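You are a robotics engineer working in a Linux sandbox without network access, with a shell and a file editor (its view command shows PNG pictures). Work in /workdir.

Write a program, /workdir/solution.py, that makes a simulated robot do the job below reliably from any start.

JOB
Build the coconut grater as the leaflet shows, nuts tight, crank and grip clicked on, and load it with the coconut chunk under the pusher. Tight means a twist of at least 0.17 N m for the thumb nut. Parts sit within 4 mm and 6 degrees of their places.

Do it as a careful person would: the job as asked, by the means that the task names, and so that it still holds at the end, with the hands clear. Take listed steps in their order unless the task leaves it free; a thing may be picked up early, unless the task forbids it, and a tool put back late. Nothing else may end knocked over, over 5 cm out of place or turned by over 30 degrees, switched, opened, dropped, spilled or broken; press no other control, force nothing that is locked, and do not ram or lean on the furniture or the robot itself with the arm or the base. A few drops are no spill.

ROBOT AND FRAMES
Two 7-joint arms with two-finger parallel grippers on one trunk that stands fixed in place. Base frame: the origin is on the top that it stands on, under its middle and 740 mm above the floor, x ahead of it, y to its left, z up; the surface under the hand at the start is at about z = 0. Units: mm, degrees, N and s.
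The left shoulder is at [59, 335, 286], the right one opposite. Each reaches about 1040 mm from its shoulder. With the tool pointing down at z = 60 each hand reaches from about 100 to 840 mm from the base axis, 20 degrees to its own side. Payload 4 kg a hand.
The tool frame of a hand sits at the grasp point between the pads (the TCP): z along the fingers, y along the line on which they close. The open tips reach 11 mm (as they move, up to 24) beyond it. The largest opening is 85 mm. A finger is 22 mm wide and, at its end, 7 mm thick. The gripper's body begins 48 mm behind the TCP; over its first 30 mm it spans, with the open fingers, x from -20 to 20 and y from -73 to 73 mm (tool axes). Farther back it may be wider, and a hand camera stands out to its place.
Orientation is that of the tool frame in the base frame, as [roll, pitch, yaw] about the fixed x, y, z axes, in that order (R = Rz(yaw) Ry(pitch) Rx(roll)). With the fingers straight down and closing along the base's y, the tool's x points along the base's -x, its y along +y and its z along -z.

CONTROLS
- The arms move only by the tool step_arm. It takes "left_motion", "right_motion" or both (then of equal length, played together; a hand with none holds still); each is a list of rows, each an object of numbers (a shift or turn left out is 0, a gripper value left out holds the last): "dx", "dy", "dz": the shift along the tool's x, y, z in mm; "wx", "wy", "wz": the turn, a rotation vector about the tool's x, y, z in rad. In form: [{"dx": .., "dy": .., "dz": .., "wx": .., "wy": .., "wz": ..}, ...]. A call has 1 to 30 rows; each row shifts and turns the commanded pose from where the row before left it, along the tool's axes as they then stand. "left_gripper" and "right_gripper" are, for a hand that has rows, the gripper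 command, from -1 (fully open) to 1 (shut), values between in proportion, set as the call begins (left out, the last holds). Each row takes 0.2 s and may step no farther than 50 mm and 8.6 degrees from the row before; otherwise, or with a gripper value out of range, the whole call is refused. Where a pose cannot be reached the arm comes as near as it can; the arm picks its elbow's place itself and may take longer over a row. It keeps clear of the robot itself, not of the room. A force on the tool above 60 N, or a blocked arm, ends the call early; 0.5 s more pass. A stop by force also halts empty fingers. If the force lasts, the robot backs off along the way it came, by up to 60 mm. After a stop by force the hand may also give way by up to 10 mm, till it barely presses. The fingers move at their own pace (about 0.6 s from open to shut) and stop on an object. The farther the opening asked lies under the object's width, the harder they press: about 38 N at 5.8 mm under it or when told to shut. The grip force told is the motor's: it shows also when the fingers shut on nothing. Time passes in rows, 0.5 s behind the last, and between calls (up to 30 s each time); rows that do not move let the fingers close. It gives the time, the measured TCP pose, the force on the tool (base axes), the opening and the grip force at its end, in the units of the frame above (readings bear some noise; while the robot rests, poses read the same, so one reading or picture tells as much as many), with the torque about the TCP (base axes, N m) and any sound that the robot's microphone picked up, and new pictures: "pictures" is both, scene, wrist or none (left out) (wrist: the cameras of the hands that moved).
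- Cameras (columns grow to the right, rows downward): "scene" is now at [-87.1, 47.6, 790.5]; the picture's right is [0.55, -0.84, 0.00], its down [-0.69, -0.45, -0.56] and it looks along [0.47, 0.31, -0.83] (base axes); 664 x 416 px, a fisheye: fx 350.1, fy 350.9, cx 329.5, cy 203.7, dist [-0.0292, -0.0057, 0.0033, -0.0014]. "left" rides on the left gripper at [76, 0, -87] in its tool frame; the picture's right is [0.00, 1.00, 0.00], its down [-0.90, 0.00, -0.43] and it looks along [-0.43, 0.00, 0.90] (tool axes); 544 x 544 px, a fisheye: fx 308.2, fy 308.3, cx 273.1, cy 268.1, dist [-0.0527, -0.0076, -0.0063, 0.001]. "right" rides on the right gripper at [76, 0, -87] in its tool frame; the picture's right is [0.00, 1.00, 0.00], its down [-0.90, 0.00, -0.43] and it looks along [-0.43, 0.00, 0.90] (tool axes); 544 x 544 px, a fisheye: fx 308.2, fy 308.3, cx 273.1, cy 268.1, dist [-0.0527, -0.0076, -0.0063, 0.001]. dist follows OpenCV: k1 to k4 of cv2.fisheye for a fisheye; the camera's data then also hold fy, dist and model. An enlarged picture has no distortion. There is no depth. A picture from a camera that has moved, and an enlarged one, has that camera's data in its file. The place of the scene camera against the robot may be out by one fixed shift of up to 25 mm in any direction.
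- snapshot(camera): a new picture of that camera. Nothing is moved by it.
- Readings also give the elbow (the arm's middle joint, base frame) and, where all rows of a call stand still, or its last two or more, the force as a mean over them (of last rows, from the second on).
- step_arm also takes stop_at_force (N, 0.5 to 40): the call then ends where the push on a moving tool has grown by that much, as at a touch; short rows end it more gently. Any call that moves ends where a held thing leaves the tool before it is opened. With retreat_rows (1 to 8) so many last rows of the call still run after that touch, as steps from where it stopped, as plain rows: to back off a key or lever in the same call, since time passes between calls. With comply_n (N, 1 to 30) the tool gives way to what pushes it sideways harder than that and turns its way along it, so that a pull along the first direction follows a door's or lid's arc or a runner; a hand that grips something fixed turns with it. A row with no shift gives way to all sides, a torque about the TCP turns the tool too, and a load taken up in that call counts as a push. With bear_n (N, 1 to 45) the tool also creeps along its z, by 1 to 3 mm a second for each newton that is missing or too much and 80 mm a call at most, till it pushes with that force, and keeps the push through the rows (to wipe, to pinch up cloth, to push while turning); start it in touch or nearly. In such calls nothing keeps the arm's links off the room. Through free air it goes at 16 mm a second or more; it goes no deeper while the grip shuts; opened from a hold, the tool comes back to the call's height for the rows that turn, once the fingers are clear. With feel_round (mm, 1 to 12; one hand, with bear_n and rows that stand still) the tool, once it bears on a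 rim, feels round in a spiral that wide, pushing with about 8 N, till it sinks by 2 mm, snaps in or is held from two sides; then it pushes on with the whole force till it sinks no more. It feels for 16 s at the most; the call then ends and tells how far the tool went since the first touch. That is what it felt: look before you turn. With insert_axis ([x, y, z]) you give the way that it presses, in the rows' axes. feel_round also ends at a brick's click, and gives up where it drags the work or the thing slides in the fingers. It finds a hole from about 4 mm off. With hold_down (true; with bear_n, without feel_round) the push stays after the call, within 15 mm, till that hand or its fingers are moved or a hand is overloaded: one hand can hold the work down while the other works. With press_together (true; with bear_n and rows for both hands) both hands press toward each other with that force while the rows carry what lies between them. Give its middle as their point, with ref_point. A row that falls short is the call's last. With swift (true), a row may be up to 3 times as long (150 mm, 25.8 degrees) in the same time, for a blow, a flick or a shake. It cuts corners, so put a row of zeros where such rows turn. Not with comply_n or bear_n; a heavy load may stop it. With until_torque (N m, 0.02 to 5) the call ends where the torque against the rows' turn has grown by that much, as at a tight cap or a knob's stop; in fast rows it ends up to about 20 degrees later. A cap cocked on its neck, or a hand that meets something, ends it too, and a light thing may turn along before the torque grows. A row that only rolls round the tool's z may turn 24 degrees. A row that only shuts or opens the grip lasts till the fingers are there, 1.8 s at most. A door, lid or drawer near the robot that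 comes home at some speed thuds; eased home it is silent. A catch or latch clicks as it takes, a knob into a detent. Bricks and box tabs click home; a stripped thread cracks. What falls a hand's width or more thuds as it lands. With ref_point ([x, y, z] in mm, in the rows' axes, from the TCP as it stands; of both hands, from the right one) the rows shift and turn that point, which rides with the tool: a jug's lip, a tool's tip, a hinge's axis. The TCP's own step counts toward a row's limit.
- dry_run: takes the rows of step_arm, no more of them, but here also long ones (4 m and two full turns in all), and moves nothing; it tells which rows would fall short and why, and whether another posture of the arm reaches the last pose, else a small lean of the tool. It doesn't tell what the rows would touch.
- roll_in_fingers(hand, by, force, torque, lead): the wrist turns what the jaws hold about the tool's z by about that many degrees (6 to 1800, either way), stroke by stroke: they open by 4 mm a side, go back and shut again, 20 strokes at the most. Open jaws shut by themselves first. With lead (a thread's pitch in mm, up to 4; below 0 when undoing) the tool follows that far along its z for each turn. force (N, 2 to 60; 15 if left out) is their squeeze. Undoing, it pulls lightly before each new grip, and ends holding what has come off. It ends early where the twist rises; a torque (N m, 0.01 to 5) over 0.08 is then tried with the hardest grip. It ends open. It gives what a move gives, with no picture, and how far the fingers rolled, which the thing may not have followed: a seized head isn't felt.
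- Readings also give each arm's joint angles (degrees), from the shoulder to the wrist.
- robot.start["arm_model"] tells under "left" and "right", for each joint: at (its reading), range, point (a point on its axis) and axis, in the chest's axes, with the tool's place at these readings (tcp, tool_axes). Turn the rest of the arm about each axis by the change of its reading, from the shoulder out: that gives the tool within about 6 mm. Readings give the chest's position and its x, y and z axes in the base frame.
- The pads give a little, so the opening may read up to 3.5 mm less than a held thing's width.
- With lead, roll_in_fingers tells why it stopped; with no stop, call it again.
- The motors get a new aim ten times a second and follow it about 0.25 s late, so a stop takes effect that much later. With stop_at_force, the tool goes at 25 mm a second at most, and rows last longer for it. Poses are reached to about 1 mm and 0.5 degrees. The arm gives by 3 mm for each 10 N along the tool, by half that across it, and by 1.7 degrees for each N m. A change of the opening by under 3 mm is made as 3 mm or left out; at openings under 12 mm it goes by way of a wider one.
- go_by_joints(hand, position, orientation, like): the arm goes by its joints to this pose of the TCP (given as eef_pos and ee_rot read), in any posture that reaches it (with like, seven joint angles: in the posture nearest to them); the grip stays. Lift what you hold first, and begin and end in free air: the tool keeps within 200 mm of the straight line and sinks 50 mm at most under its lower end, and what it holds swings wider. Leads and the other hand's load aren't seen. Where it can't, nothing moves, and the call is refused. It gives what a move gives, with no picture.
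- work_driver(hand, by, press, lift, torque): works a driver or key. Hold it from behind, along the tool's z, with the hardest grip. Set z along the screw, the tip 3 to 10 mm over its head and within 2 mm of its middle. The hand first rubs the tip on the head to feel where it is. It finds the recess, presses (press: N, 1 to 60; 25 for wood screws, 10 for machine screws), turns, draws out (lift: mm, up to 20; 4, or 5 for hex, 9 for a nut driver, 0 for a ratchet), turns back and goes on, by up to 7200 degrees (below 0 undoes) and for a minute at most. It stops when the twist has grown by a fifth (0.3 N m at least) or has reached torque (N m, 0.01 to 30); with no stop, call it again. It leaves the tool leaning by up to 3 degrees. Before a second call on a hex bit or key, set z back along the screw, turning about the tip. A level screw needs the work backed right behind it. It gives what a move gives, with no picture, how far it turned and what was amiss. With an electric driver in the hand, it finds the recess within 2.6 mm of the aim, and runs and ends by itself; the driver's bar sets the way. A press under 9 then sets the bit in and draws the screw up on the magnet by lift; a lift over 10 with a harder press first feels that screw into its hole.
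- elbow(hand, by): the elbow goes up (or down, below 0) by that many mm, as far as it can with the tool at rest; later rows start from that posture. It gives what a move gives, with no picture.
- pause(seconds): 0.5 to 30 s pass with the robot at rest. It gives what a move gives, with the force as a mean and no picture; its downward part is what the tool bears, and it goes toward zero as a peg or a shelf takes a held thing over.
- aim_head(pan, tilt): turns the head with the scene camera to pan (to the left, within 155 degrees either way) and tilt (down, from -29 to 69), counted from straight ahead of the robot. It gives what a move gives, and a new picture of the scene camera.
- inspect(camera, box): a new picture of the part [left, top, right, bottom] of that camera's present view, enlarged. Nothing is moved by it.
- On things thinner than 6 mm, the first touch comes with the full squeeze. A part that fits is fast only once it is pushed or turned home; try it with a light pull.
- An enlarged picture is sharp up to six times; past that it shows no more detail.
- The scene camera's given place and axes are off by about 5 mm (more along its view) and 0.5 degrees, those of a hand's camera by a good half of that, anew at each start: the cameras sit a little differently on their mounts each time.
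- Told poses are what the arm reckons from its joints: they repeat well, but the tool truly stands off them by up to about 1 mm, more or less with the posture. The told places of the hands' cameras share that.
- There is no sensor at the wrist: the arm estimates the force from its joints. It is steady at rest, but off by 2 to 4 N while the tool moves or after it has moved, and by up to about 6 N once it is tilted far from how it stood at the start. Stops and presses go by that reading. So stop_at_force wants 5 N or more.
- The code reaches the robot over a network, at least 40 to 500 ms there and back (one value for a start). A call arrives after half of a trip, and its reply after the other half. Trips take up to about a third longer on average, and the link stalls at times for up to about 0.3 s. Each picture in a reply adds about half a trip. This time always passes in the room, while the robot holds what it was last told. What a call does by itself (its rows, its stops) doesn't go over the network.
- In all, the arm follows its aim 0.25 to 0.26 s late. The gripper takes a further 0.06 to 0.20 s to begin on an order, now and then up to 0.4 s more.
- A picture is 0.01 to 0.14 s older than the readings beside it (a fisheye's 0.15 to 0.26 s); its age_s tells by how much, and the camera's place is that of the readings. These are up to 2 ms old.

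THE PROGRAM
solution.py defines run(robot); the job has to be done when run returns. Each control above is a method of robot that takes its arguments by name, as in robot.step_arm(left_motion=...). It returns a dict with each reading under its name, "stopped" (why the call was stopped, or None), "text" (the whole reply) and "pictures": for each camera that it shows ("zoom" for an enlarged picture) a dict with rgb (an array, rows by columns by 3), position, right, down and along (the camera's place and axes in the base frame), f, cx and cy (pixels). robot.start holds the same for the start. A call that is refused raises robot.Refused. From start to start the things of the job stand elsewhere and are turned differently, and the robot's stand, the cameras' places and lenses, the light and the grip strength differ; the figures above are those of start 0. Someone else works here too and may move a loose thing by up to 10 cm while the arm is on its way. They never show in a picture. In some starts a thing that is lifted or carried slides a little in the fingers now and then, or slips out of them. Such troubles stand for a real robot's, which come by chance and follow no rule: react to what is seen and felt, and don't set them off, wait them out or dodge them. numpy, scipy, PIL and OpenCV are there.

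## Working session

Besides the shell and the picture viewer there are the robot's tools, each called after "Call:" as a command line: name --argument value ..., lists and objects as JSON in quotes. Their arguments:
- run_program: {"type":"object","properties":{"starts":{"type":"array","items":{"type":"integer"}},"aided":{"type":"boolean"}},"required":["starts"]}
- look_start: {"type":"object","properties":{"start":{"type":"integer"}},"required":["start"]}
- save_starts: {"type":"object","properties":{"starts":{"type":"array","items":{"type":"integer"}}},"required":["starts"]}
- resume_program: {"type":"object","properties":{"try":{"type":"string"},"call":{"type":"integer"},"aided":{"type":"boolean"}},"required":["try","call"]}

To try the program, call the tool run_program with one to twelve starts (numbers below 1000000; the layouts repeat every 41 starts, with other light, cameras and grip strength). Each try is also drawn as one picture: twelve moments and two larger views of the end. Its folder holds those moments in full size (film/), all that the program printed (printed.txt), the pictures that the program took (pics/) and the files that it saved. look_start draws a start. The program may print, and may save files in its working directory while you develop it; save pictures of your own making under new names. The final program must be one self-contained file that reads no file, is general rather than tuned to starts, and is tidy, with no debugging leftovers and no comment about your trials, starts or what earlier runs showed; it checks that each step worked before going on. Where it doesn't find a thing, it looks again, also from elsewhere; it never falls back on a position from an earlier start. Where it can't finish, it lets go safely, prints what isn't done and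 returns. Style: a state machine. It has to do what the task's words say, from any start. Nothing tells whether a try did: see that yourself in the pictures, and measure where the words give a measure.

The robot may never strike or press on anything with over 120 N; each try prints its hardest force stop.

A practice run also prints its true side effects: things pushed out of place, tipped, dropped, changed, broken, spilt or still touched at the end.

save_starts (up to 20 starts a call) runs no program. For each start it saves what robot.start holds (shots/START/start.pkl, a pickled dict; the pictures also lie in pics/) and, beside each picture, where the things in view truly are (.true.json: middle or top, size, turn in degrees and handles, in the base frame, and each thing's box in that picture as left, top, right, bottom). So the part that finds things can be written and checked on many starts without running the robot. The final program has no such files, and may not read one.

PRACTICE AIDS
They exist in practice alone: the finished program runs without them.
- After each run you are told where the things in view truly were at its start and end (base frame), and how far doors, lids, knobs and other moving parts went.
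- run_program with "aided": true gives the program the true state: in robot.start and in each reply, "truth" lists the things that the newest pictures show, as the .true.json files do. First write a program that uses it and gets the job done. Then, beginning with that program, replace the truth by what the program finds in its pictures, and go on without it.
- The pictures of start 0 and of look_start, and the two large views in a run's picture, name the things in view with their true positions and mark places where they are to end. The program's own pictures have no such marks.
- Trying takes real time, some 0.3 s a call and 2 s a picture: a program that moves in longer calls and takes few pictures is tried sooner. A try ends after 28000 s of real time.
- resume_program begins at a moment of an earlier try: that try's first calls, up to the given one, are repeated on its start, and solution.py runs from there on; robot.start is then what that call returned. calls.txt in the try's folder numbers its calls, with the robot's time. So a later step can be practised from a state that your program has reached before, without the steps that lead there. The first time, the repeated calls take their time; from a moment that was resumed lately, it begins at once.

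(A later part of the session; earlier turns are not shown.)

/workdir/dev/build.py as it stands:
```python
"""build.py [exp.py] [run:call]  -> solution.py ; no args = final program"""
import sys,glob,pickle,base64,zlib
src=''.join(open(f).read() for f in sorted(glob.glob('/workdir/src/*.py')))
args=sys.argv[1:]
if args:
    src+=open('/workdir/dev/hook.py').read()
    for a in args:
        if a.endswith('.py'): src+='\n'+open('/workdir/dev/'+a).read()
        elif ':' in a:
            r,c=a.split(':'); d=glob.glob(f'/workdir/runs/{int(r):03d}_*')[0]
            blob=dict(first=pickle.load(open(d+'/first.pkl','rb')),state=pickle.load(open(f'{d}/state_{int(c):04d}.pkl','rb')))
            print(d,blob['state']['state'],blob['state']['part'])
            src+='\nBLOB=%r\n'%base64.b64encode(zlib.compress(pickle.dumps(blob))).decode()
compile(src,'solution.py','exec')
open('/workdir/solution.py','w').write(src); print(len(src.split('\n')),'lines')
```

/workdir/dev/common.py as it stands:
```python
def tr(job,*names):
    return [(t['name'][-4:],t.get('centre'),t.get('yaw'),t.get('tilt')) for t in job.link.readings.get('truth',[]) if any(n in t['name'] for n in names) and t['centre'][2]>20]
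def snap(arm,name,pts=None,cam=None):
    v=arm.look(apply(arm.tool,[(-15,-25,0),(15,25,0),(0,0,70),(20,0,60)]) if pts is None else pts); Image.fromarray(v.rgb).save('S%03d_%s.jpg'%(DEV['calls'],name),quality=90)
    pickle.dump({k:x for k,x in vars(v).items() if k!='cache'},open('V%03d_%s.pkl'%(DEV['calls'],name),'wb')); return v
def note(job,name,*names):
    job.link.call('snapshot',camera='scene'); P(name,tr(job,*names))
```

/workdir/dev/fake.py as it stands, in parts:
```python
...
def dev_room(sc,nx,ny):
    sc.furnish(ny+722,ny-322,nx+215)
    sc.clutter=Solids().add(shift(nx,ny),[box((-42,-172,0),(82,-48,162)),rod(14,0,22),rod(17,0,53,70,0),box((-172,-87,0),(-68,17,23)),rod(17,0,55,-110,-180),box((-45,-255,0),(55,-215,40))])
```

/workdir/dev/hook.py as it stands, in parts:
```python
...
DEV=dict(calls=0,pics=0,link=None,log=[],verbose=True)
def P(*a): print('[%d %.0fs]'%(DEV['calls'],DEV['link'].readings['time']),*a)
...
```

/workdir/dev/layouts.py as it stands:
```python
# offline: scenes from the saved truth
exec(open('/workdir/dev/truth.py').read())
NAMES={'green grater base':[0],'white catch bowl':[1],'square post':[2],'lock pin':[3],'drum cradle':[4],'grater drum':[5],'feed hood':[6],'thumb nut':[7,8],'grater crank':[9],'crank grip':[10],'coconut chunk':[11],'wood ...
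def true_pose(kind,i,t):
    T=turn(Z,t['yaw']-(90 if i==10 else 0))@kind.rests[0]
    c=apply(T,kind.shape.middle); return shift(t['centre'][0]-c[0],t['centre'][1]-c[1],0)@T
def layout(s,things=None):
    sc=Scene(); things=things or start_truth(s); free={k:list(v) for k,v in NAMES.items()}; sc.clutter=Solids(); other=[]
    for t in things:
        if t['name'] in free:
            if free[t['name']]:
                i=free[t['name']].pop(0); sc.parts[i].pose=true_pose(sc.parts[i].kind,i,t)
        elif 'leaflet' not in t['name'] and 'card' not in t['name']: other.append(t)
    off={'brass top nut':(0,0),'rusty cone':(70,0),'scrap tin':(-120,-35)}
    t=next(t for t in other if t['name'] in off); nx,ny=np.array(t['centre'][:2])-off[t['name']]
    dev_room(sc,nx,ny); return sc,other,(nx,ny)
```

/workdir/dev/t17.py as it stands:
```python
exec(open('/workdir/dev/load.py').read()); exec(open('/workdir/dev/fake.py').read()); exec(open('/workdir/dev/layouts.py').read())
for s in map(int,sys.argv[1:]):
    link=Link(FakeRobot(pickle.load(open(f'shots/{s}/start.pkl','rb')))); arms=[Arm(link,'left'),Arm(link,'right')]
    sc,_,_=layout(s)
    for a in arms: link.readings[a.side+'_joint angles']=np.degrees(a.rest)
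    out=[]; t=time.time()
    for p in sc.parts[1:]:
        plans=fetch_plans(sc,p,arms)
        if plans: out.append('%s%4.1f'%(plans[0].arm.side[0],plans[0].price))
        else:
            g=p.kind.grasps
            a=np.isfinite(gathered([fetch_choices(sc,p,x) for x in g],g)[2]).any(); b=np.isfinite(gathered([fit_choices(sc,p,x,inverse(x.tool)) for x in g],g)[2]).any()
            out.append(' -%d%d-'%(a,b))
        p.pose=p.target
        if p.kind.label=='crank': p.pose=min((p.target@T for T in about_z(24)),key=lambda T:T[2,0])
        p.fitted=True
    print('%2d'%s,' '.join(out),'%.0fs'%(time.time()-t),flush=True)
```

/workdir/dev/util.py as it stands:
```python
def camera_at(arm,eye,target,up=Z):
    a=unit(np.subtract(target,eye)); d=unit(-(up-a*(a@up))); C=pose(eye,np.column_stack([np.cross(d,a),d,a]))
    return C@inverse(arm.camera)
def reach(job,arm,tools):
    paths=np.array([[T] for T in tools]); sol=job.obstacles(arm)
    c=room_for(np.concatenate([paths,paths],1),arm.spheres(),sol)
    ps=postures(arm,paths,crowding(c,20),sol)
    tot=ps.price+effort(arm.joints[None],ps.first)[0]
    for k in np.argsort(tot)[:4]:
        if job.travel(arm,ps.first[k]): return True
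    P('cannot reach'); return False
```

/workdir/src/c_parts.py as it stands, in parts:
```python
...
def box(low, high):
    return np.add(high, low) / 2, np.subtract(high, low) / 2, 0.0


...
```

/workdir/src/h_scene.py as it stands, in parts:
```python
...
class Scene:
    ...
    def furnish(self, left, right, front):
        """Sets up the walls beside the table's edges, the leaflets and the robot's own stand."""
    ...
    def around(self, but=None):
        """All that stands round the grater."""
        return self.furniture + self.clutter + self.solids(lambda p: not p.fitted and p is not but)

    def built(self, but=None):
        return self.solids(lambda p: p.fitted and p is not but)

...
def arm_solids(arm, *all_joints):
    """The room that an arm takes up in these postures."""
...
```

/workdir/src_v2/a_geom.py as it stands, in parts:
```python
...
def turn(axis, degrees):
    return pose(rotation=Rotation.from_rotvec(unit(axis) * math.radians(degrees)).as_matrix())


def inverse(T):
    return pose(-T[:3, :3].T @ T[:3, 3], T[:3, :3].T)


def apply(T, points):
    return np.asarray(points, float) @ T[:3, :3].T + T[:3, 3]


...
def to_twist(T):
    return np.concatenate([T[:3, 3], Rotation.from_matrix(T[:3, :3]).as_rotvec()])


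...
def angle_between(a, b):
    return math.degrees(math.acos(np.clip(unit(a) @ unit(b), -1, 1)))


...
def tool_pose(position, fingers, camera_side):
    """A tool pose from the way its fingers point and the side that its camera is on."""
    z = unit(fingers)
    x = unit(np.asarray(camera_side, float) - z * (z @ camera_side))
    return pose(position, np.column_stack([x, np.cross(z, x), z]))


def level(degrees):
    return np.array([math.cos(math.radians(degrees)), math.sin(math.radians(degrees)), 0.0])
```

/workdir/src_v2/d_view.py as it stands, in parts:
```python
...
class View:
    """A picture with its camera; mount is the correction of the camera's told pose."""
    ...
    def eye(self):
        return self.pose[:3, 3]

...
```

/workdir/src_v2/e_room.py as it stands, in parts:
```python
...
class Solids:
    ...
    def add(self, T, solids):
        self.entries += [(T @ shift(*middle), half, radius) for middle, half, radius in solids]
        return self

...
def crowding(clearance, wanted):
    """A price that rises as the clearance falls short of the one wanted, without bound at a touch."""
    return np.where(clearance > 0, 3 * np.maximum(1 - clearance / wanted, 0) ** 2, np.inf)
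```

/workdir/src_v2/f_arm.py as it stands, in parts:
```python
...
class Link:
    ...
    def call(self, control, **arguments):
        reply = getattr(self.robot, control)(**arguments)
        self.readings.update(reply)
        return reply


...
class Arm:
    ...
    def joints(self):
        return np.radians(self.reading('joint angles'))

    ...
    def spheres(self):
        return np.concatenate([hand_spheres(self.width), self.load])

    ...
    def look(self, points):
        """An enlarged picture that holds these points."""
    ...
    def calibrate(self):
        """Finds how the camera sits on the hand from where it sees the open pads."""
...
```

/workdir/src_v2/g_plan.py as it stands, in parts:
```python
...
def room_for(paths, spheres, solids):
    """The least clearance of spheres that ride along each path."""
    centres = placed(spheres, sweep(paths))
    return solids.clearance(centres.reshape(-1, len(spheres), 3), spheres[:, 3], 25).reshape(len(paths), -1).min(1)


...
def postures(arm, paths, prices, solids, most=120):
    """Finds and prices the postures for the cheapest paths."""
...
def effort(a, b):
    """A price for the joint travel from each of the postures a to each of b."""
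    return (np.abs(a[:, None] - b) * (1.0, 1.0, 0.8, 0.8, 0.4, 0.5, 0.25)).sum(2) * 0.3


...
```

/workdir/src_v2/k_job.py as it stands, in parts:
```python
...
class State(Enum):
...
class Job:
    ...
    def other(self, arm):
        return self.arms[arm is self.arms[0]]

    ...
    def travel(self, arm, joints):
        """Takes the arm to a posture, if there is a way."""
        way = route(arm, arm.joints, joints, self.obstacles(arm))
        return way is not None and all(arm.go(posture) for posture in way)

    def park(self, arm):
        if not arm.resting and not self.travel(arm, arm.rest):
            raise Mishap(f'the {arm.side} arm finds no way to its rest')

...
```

View /workdir/pics/a.png

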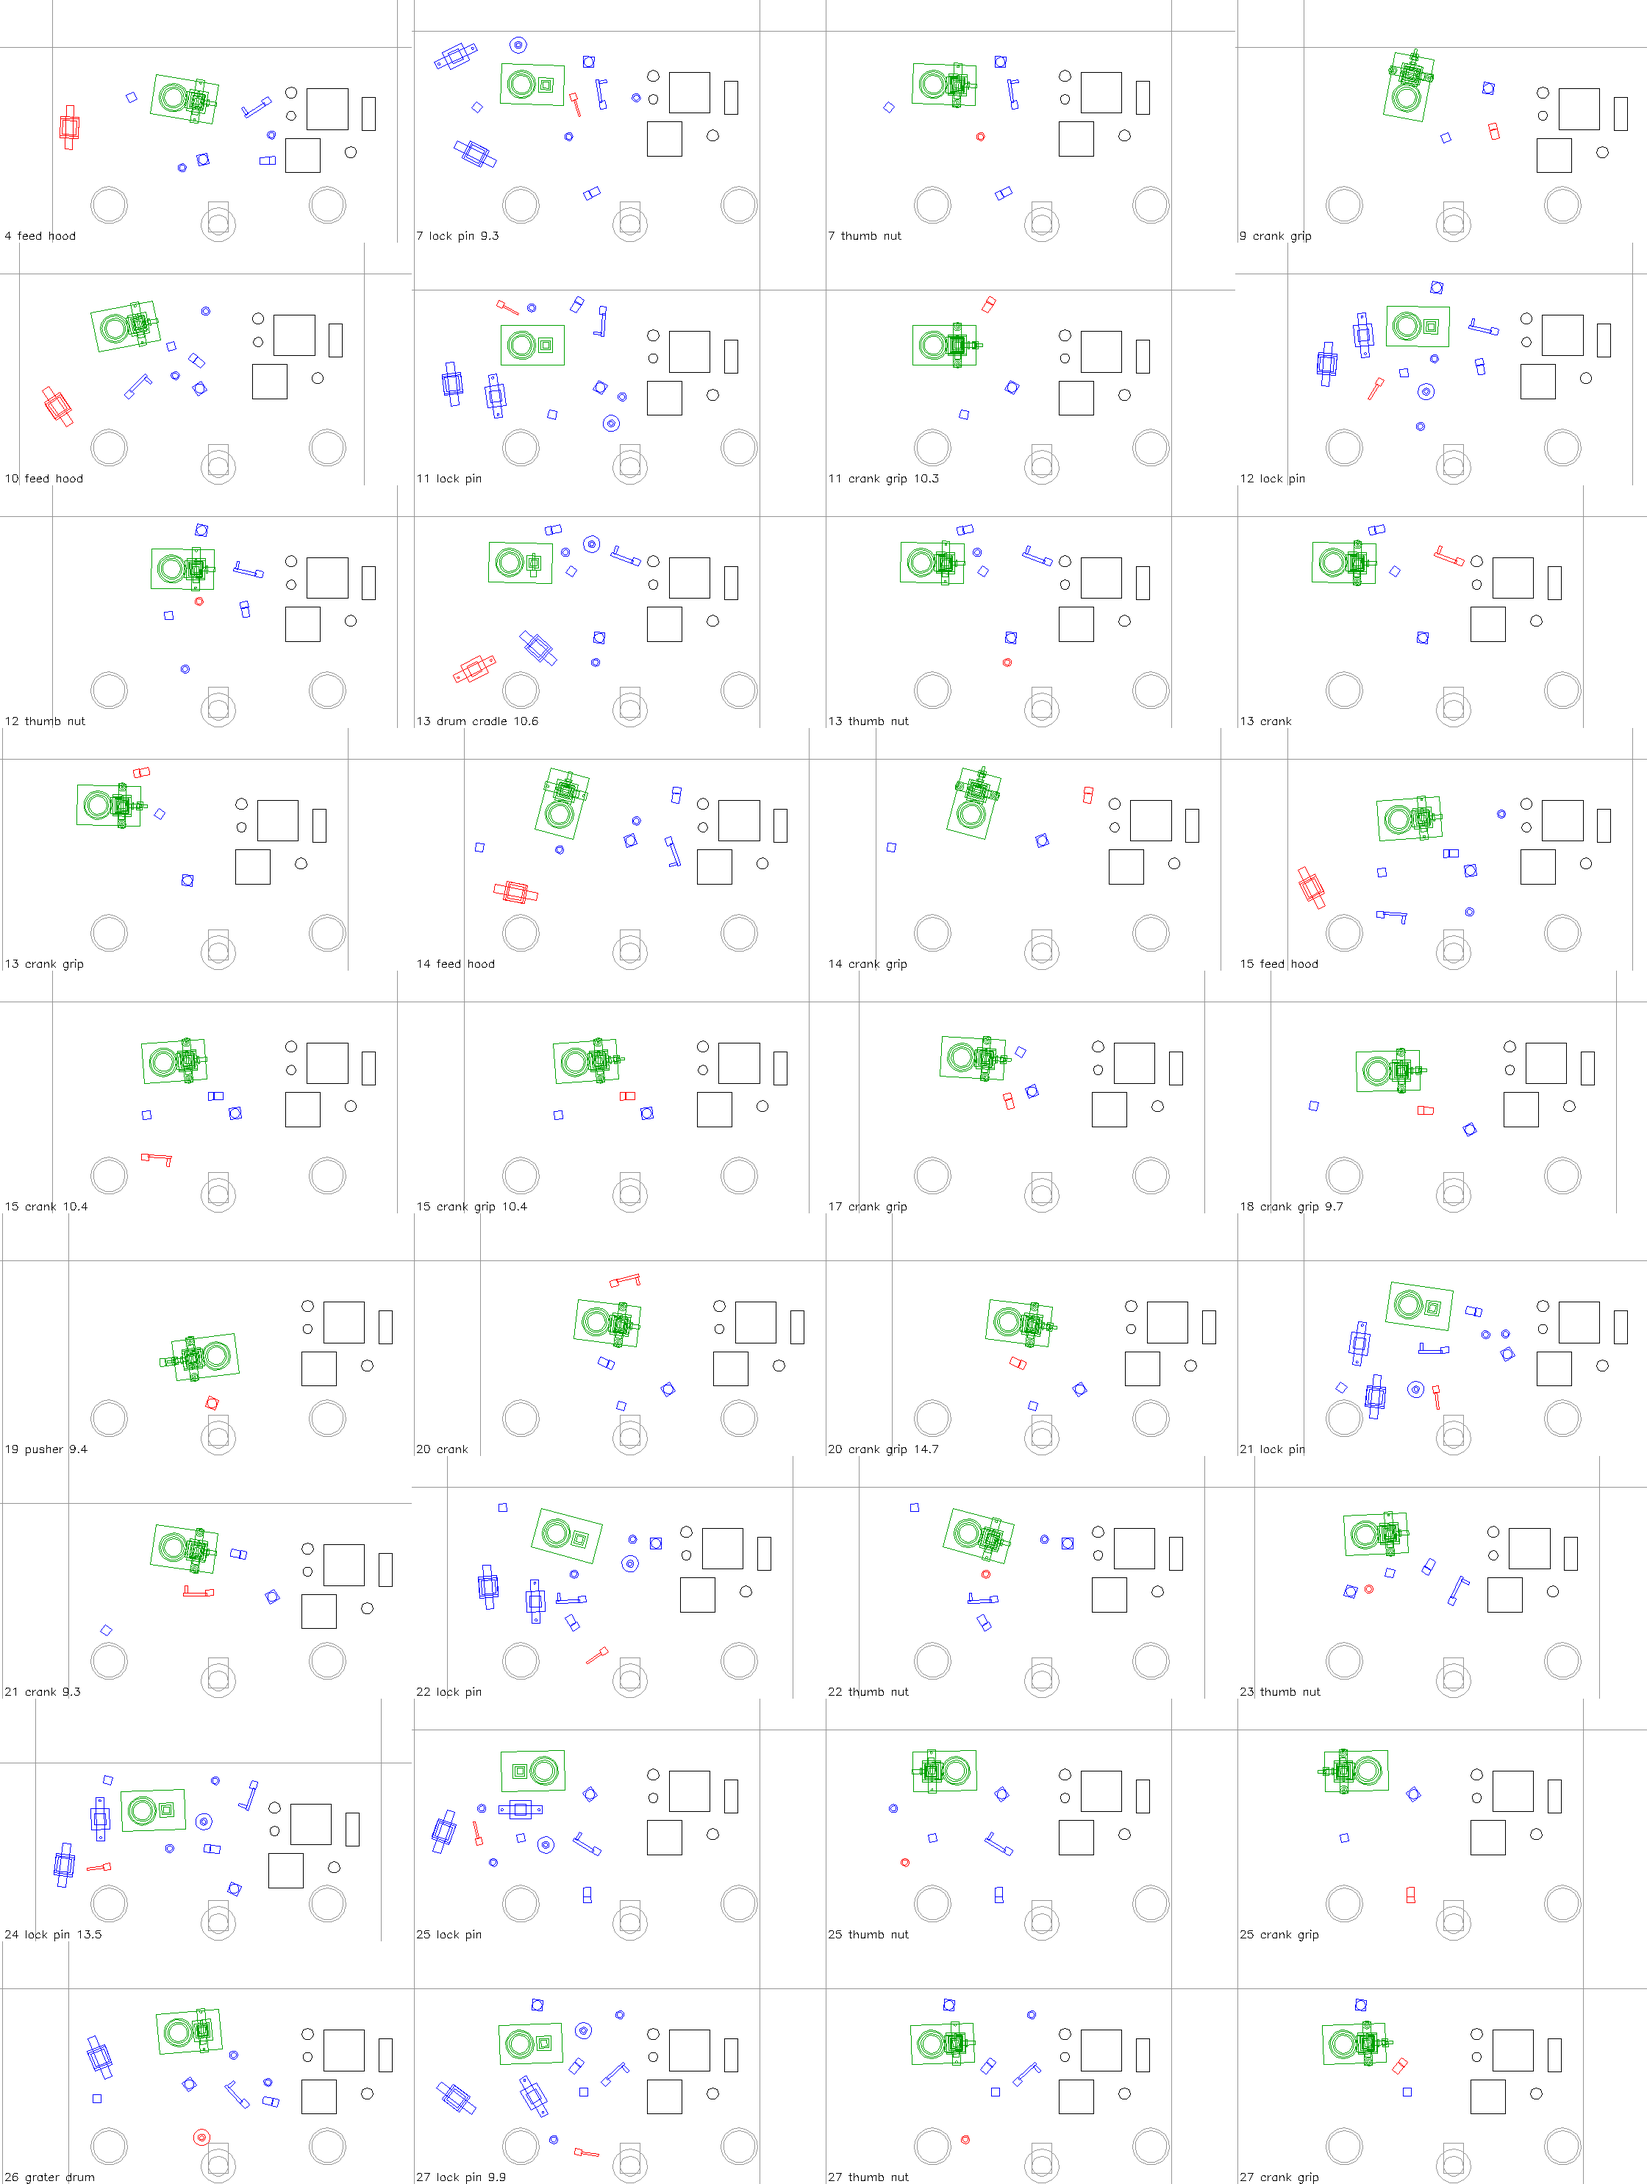

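```bash
cd /workdir
cat > dev/e21.py <<'E'
def vantages(arm, target, distance, slants):
    ways = [Z] + [apply(turn(level(a), tilt), Z) for tilt in (15, 30, 45, 58) for a in range(0, 360, 30)]
    tools = [tool_pose(target + distance * way, -way, level(roll)) @ turn(X, -19) @ inverse(arm.camera) for way in ways for roll in range(0, 360, 45)]
    return np.array(tools), np.repeat([(min(angle_between(way, s) for s in slants) / 15) ** 2 for way in ways], 8)
def dump(name,v):
    d={k:x for k,x in vars(v).items() if k not in('cache','screens','rgb')}; d['jpg']=cv2.imencode('.png',v.rgb)[1]; d['tool']=DEV['arm'].tool; d['width']=DEV['arm'].width; d['joints']=[a.joints for a in DEV['job'].arms]
    pickle.dump(d,open(name+'.pkl','wb'))
NAMES={'green grater base':[0],'white catch bowl':[1],'square post':[2],'lock pin':[3],'drum cradle':[4],'grater drum':[5],'feed hood':[6],'thumb nut':[7,8],'grater crank':[9],'crank grip':[10],'coconut chunk':[11],'wooden pusher':[12]}
class DevJob(Job):
    def see(self,arms,target,distance,slants):
        opts=[]
        for arm in arms:
            o=self.other(arm); sol=self.scene.around()+self.scene.built()+arm_solids(o,o.rest)
            tools,prices=vantages(arm,target,distance,slants)
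            paths=np.stack([tools,tools],1)
            prices=prices+crowding(room_for(paths,arm.spheres(),sol),25)
            ps=postures(arm,paths[:,:1],prices,sol,200); tot=ps.price+effort(arm.joints[None],ps.first)[0]+(0 if o.resting else 1)
            opts+=[(tot[i],arm,ps.first[i]) for i in np.argsort(tot)[:3]]
        for t,arm,q in sorted(opts,key=lambda o:o[0]):
            self.park(self.other(arm))
            if self.travel(arm,q): DEV['arm']=arm; P(arm.side,'%.1f'%t,target.round()); return arm
        P('cannot')
    def survey(self):
        DEV['verbose']=False; DEV['quiet']=True
        truth={}
        def grab():
            for t in self.link.readings.get('truth',[]): truth[t['name'],tuple(t['centre'])]=t
        grab()
        self.scene.furnish(450,-420,490); self.scene.clutter.add(np.eye(4),[box((0,-900,0),(700,900,170))])
        for a in self.arms: self.park(a)
        for a in self.arms:
            DEV['arm']=a
            P(a.calibrate(),to_twist(a.mount)[:3])
            dump('W_rest_'+a.side,View(self.link.call('snapshot',camera=a.side)['pictures'][a.side],a.mount)); grab()
        nx,ny=next(t['centre'][:2] for t in truth.values() if t['name']=='brass top nut')
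        dev_room(self.scene,nx,ny); self.scene.clutter.add(np.eye(4),[box((0,-300,0),(700,700,105))])
        left,right,front=ny+717,ny-320,nx+215
        ys=np.linspace(left-150,right+150,4); xs=(30+(front-30)*0.25,30+(front-30)*0.75)
        n=0
        for k,(x,y) in enumerate([(xs[(i+j)%2],y) for j,y in enumerate(ys) for i in (0,1)]):
            target=np.array([x,y,20.]); arm=self.see(self.arms,target,470,[Z])
            if not arm: continue
            dump('W%d'%k,View(self.link.call('snapshot',camera=arm.side)['pictures'][arm.side],arm.mount)); grab()
            for t in list(truth.values()):
                if np.linalg.norm(t['centre'][:2]-target[:2])<215 and max(t['size'])<200:
                    r=max(t['size'])/2+18; c=t['centre']+np.random.uniform(-5,5,3)
                    dump('Z%02d_%s'%(n,t['name'].split()[-1]),arm.look(c+np.array([(a*r,b*r,0) for a,b in((1,0),(-1,0),(0,1),(0,-1))]))); n+=1
        for name,slants in(('feed hood',[(1,0,.9),(-1,0,.9)]),('square post',[(a,b,1.3) for a in(1,-1) for b in(1,-1)]),('drum cradle',[(-1,0,1.5),(1,0,1.5)])):
            t=next(t for t in truth.values() if t['name']==name); c=np.array(t['centre'])
            arm=self.see(self.arms,c,330,apply(turn(Z,t['yaw']),slants))
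            if arm: r=max(t['size'])/2+8; dump('T_'+name.split()[-1],arm.look(c+r*np.concatenate([np.eye(3),-np.eye(3)])))
        pickle.dump(list(truth.values()),open('truth.pkl','wb'))
        return State.DONE
E
python3 dev/build.py fake.py util.py common.py e21.py
```

```text
1592 lines
```

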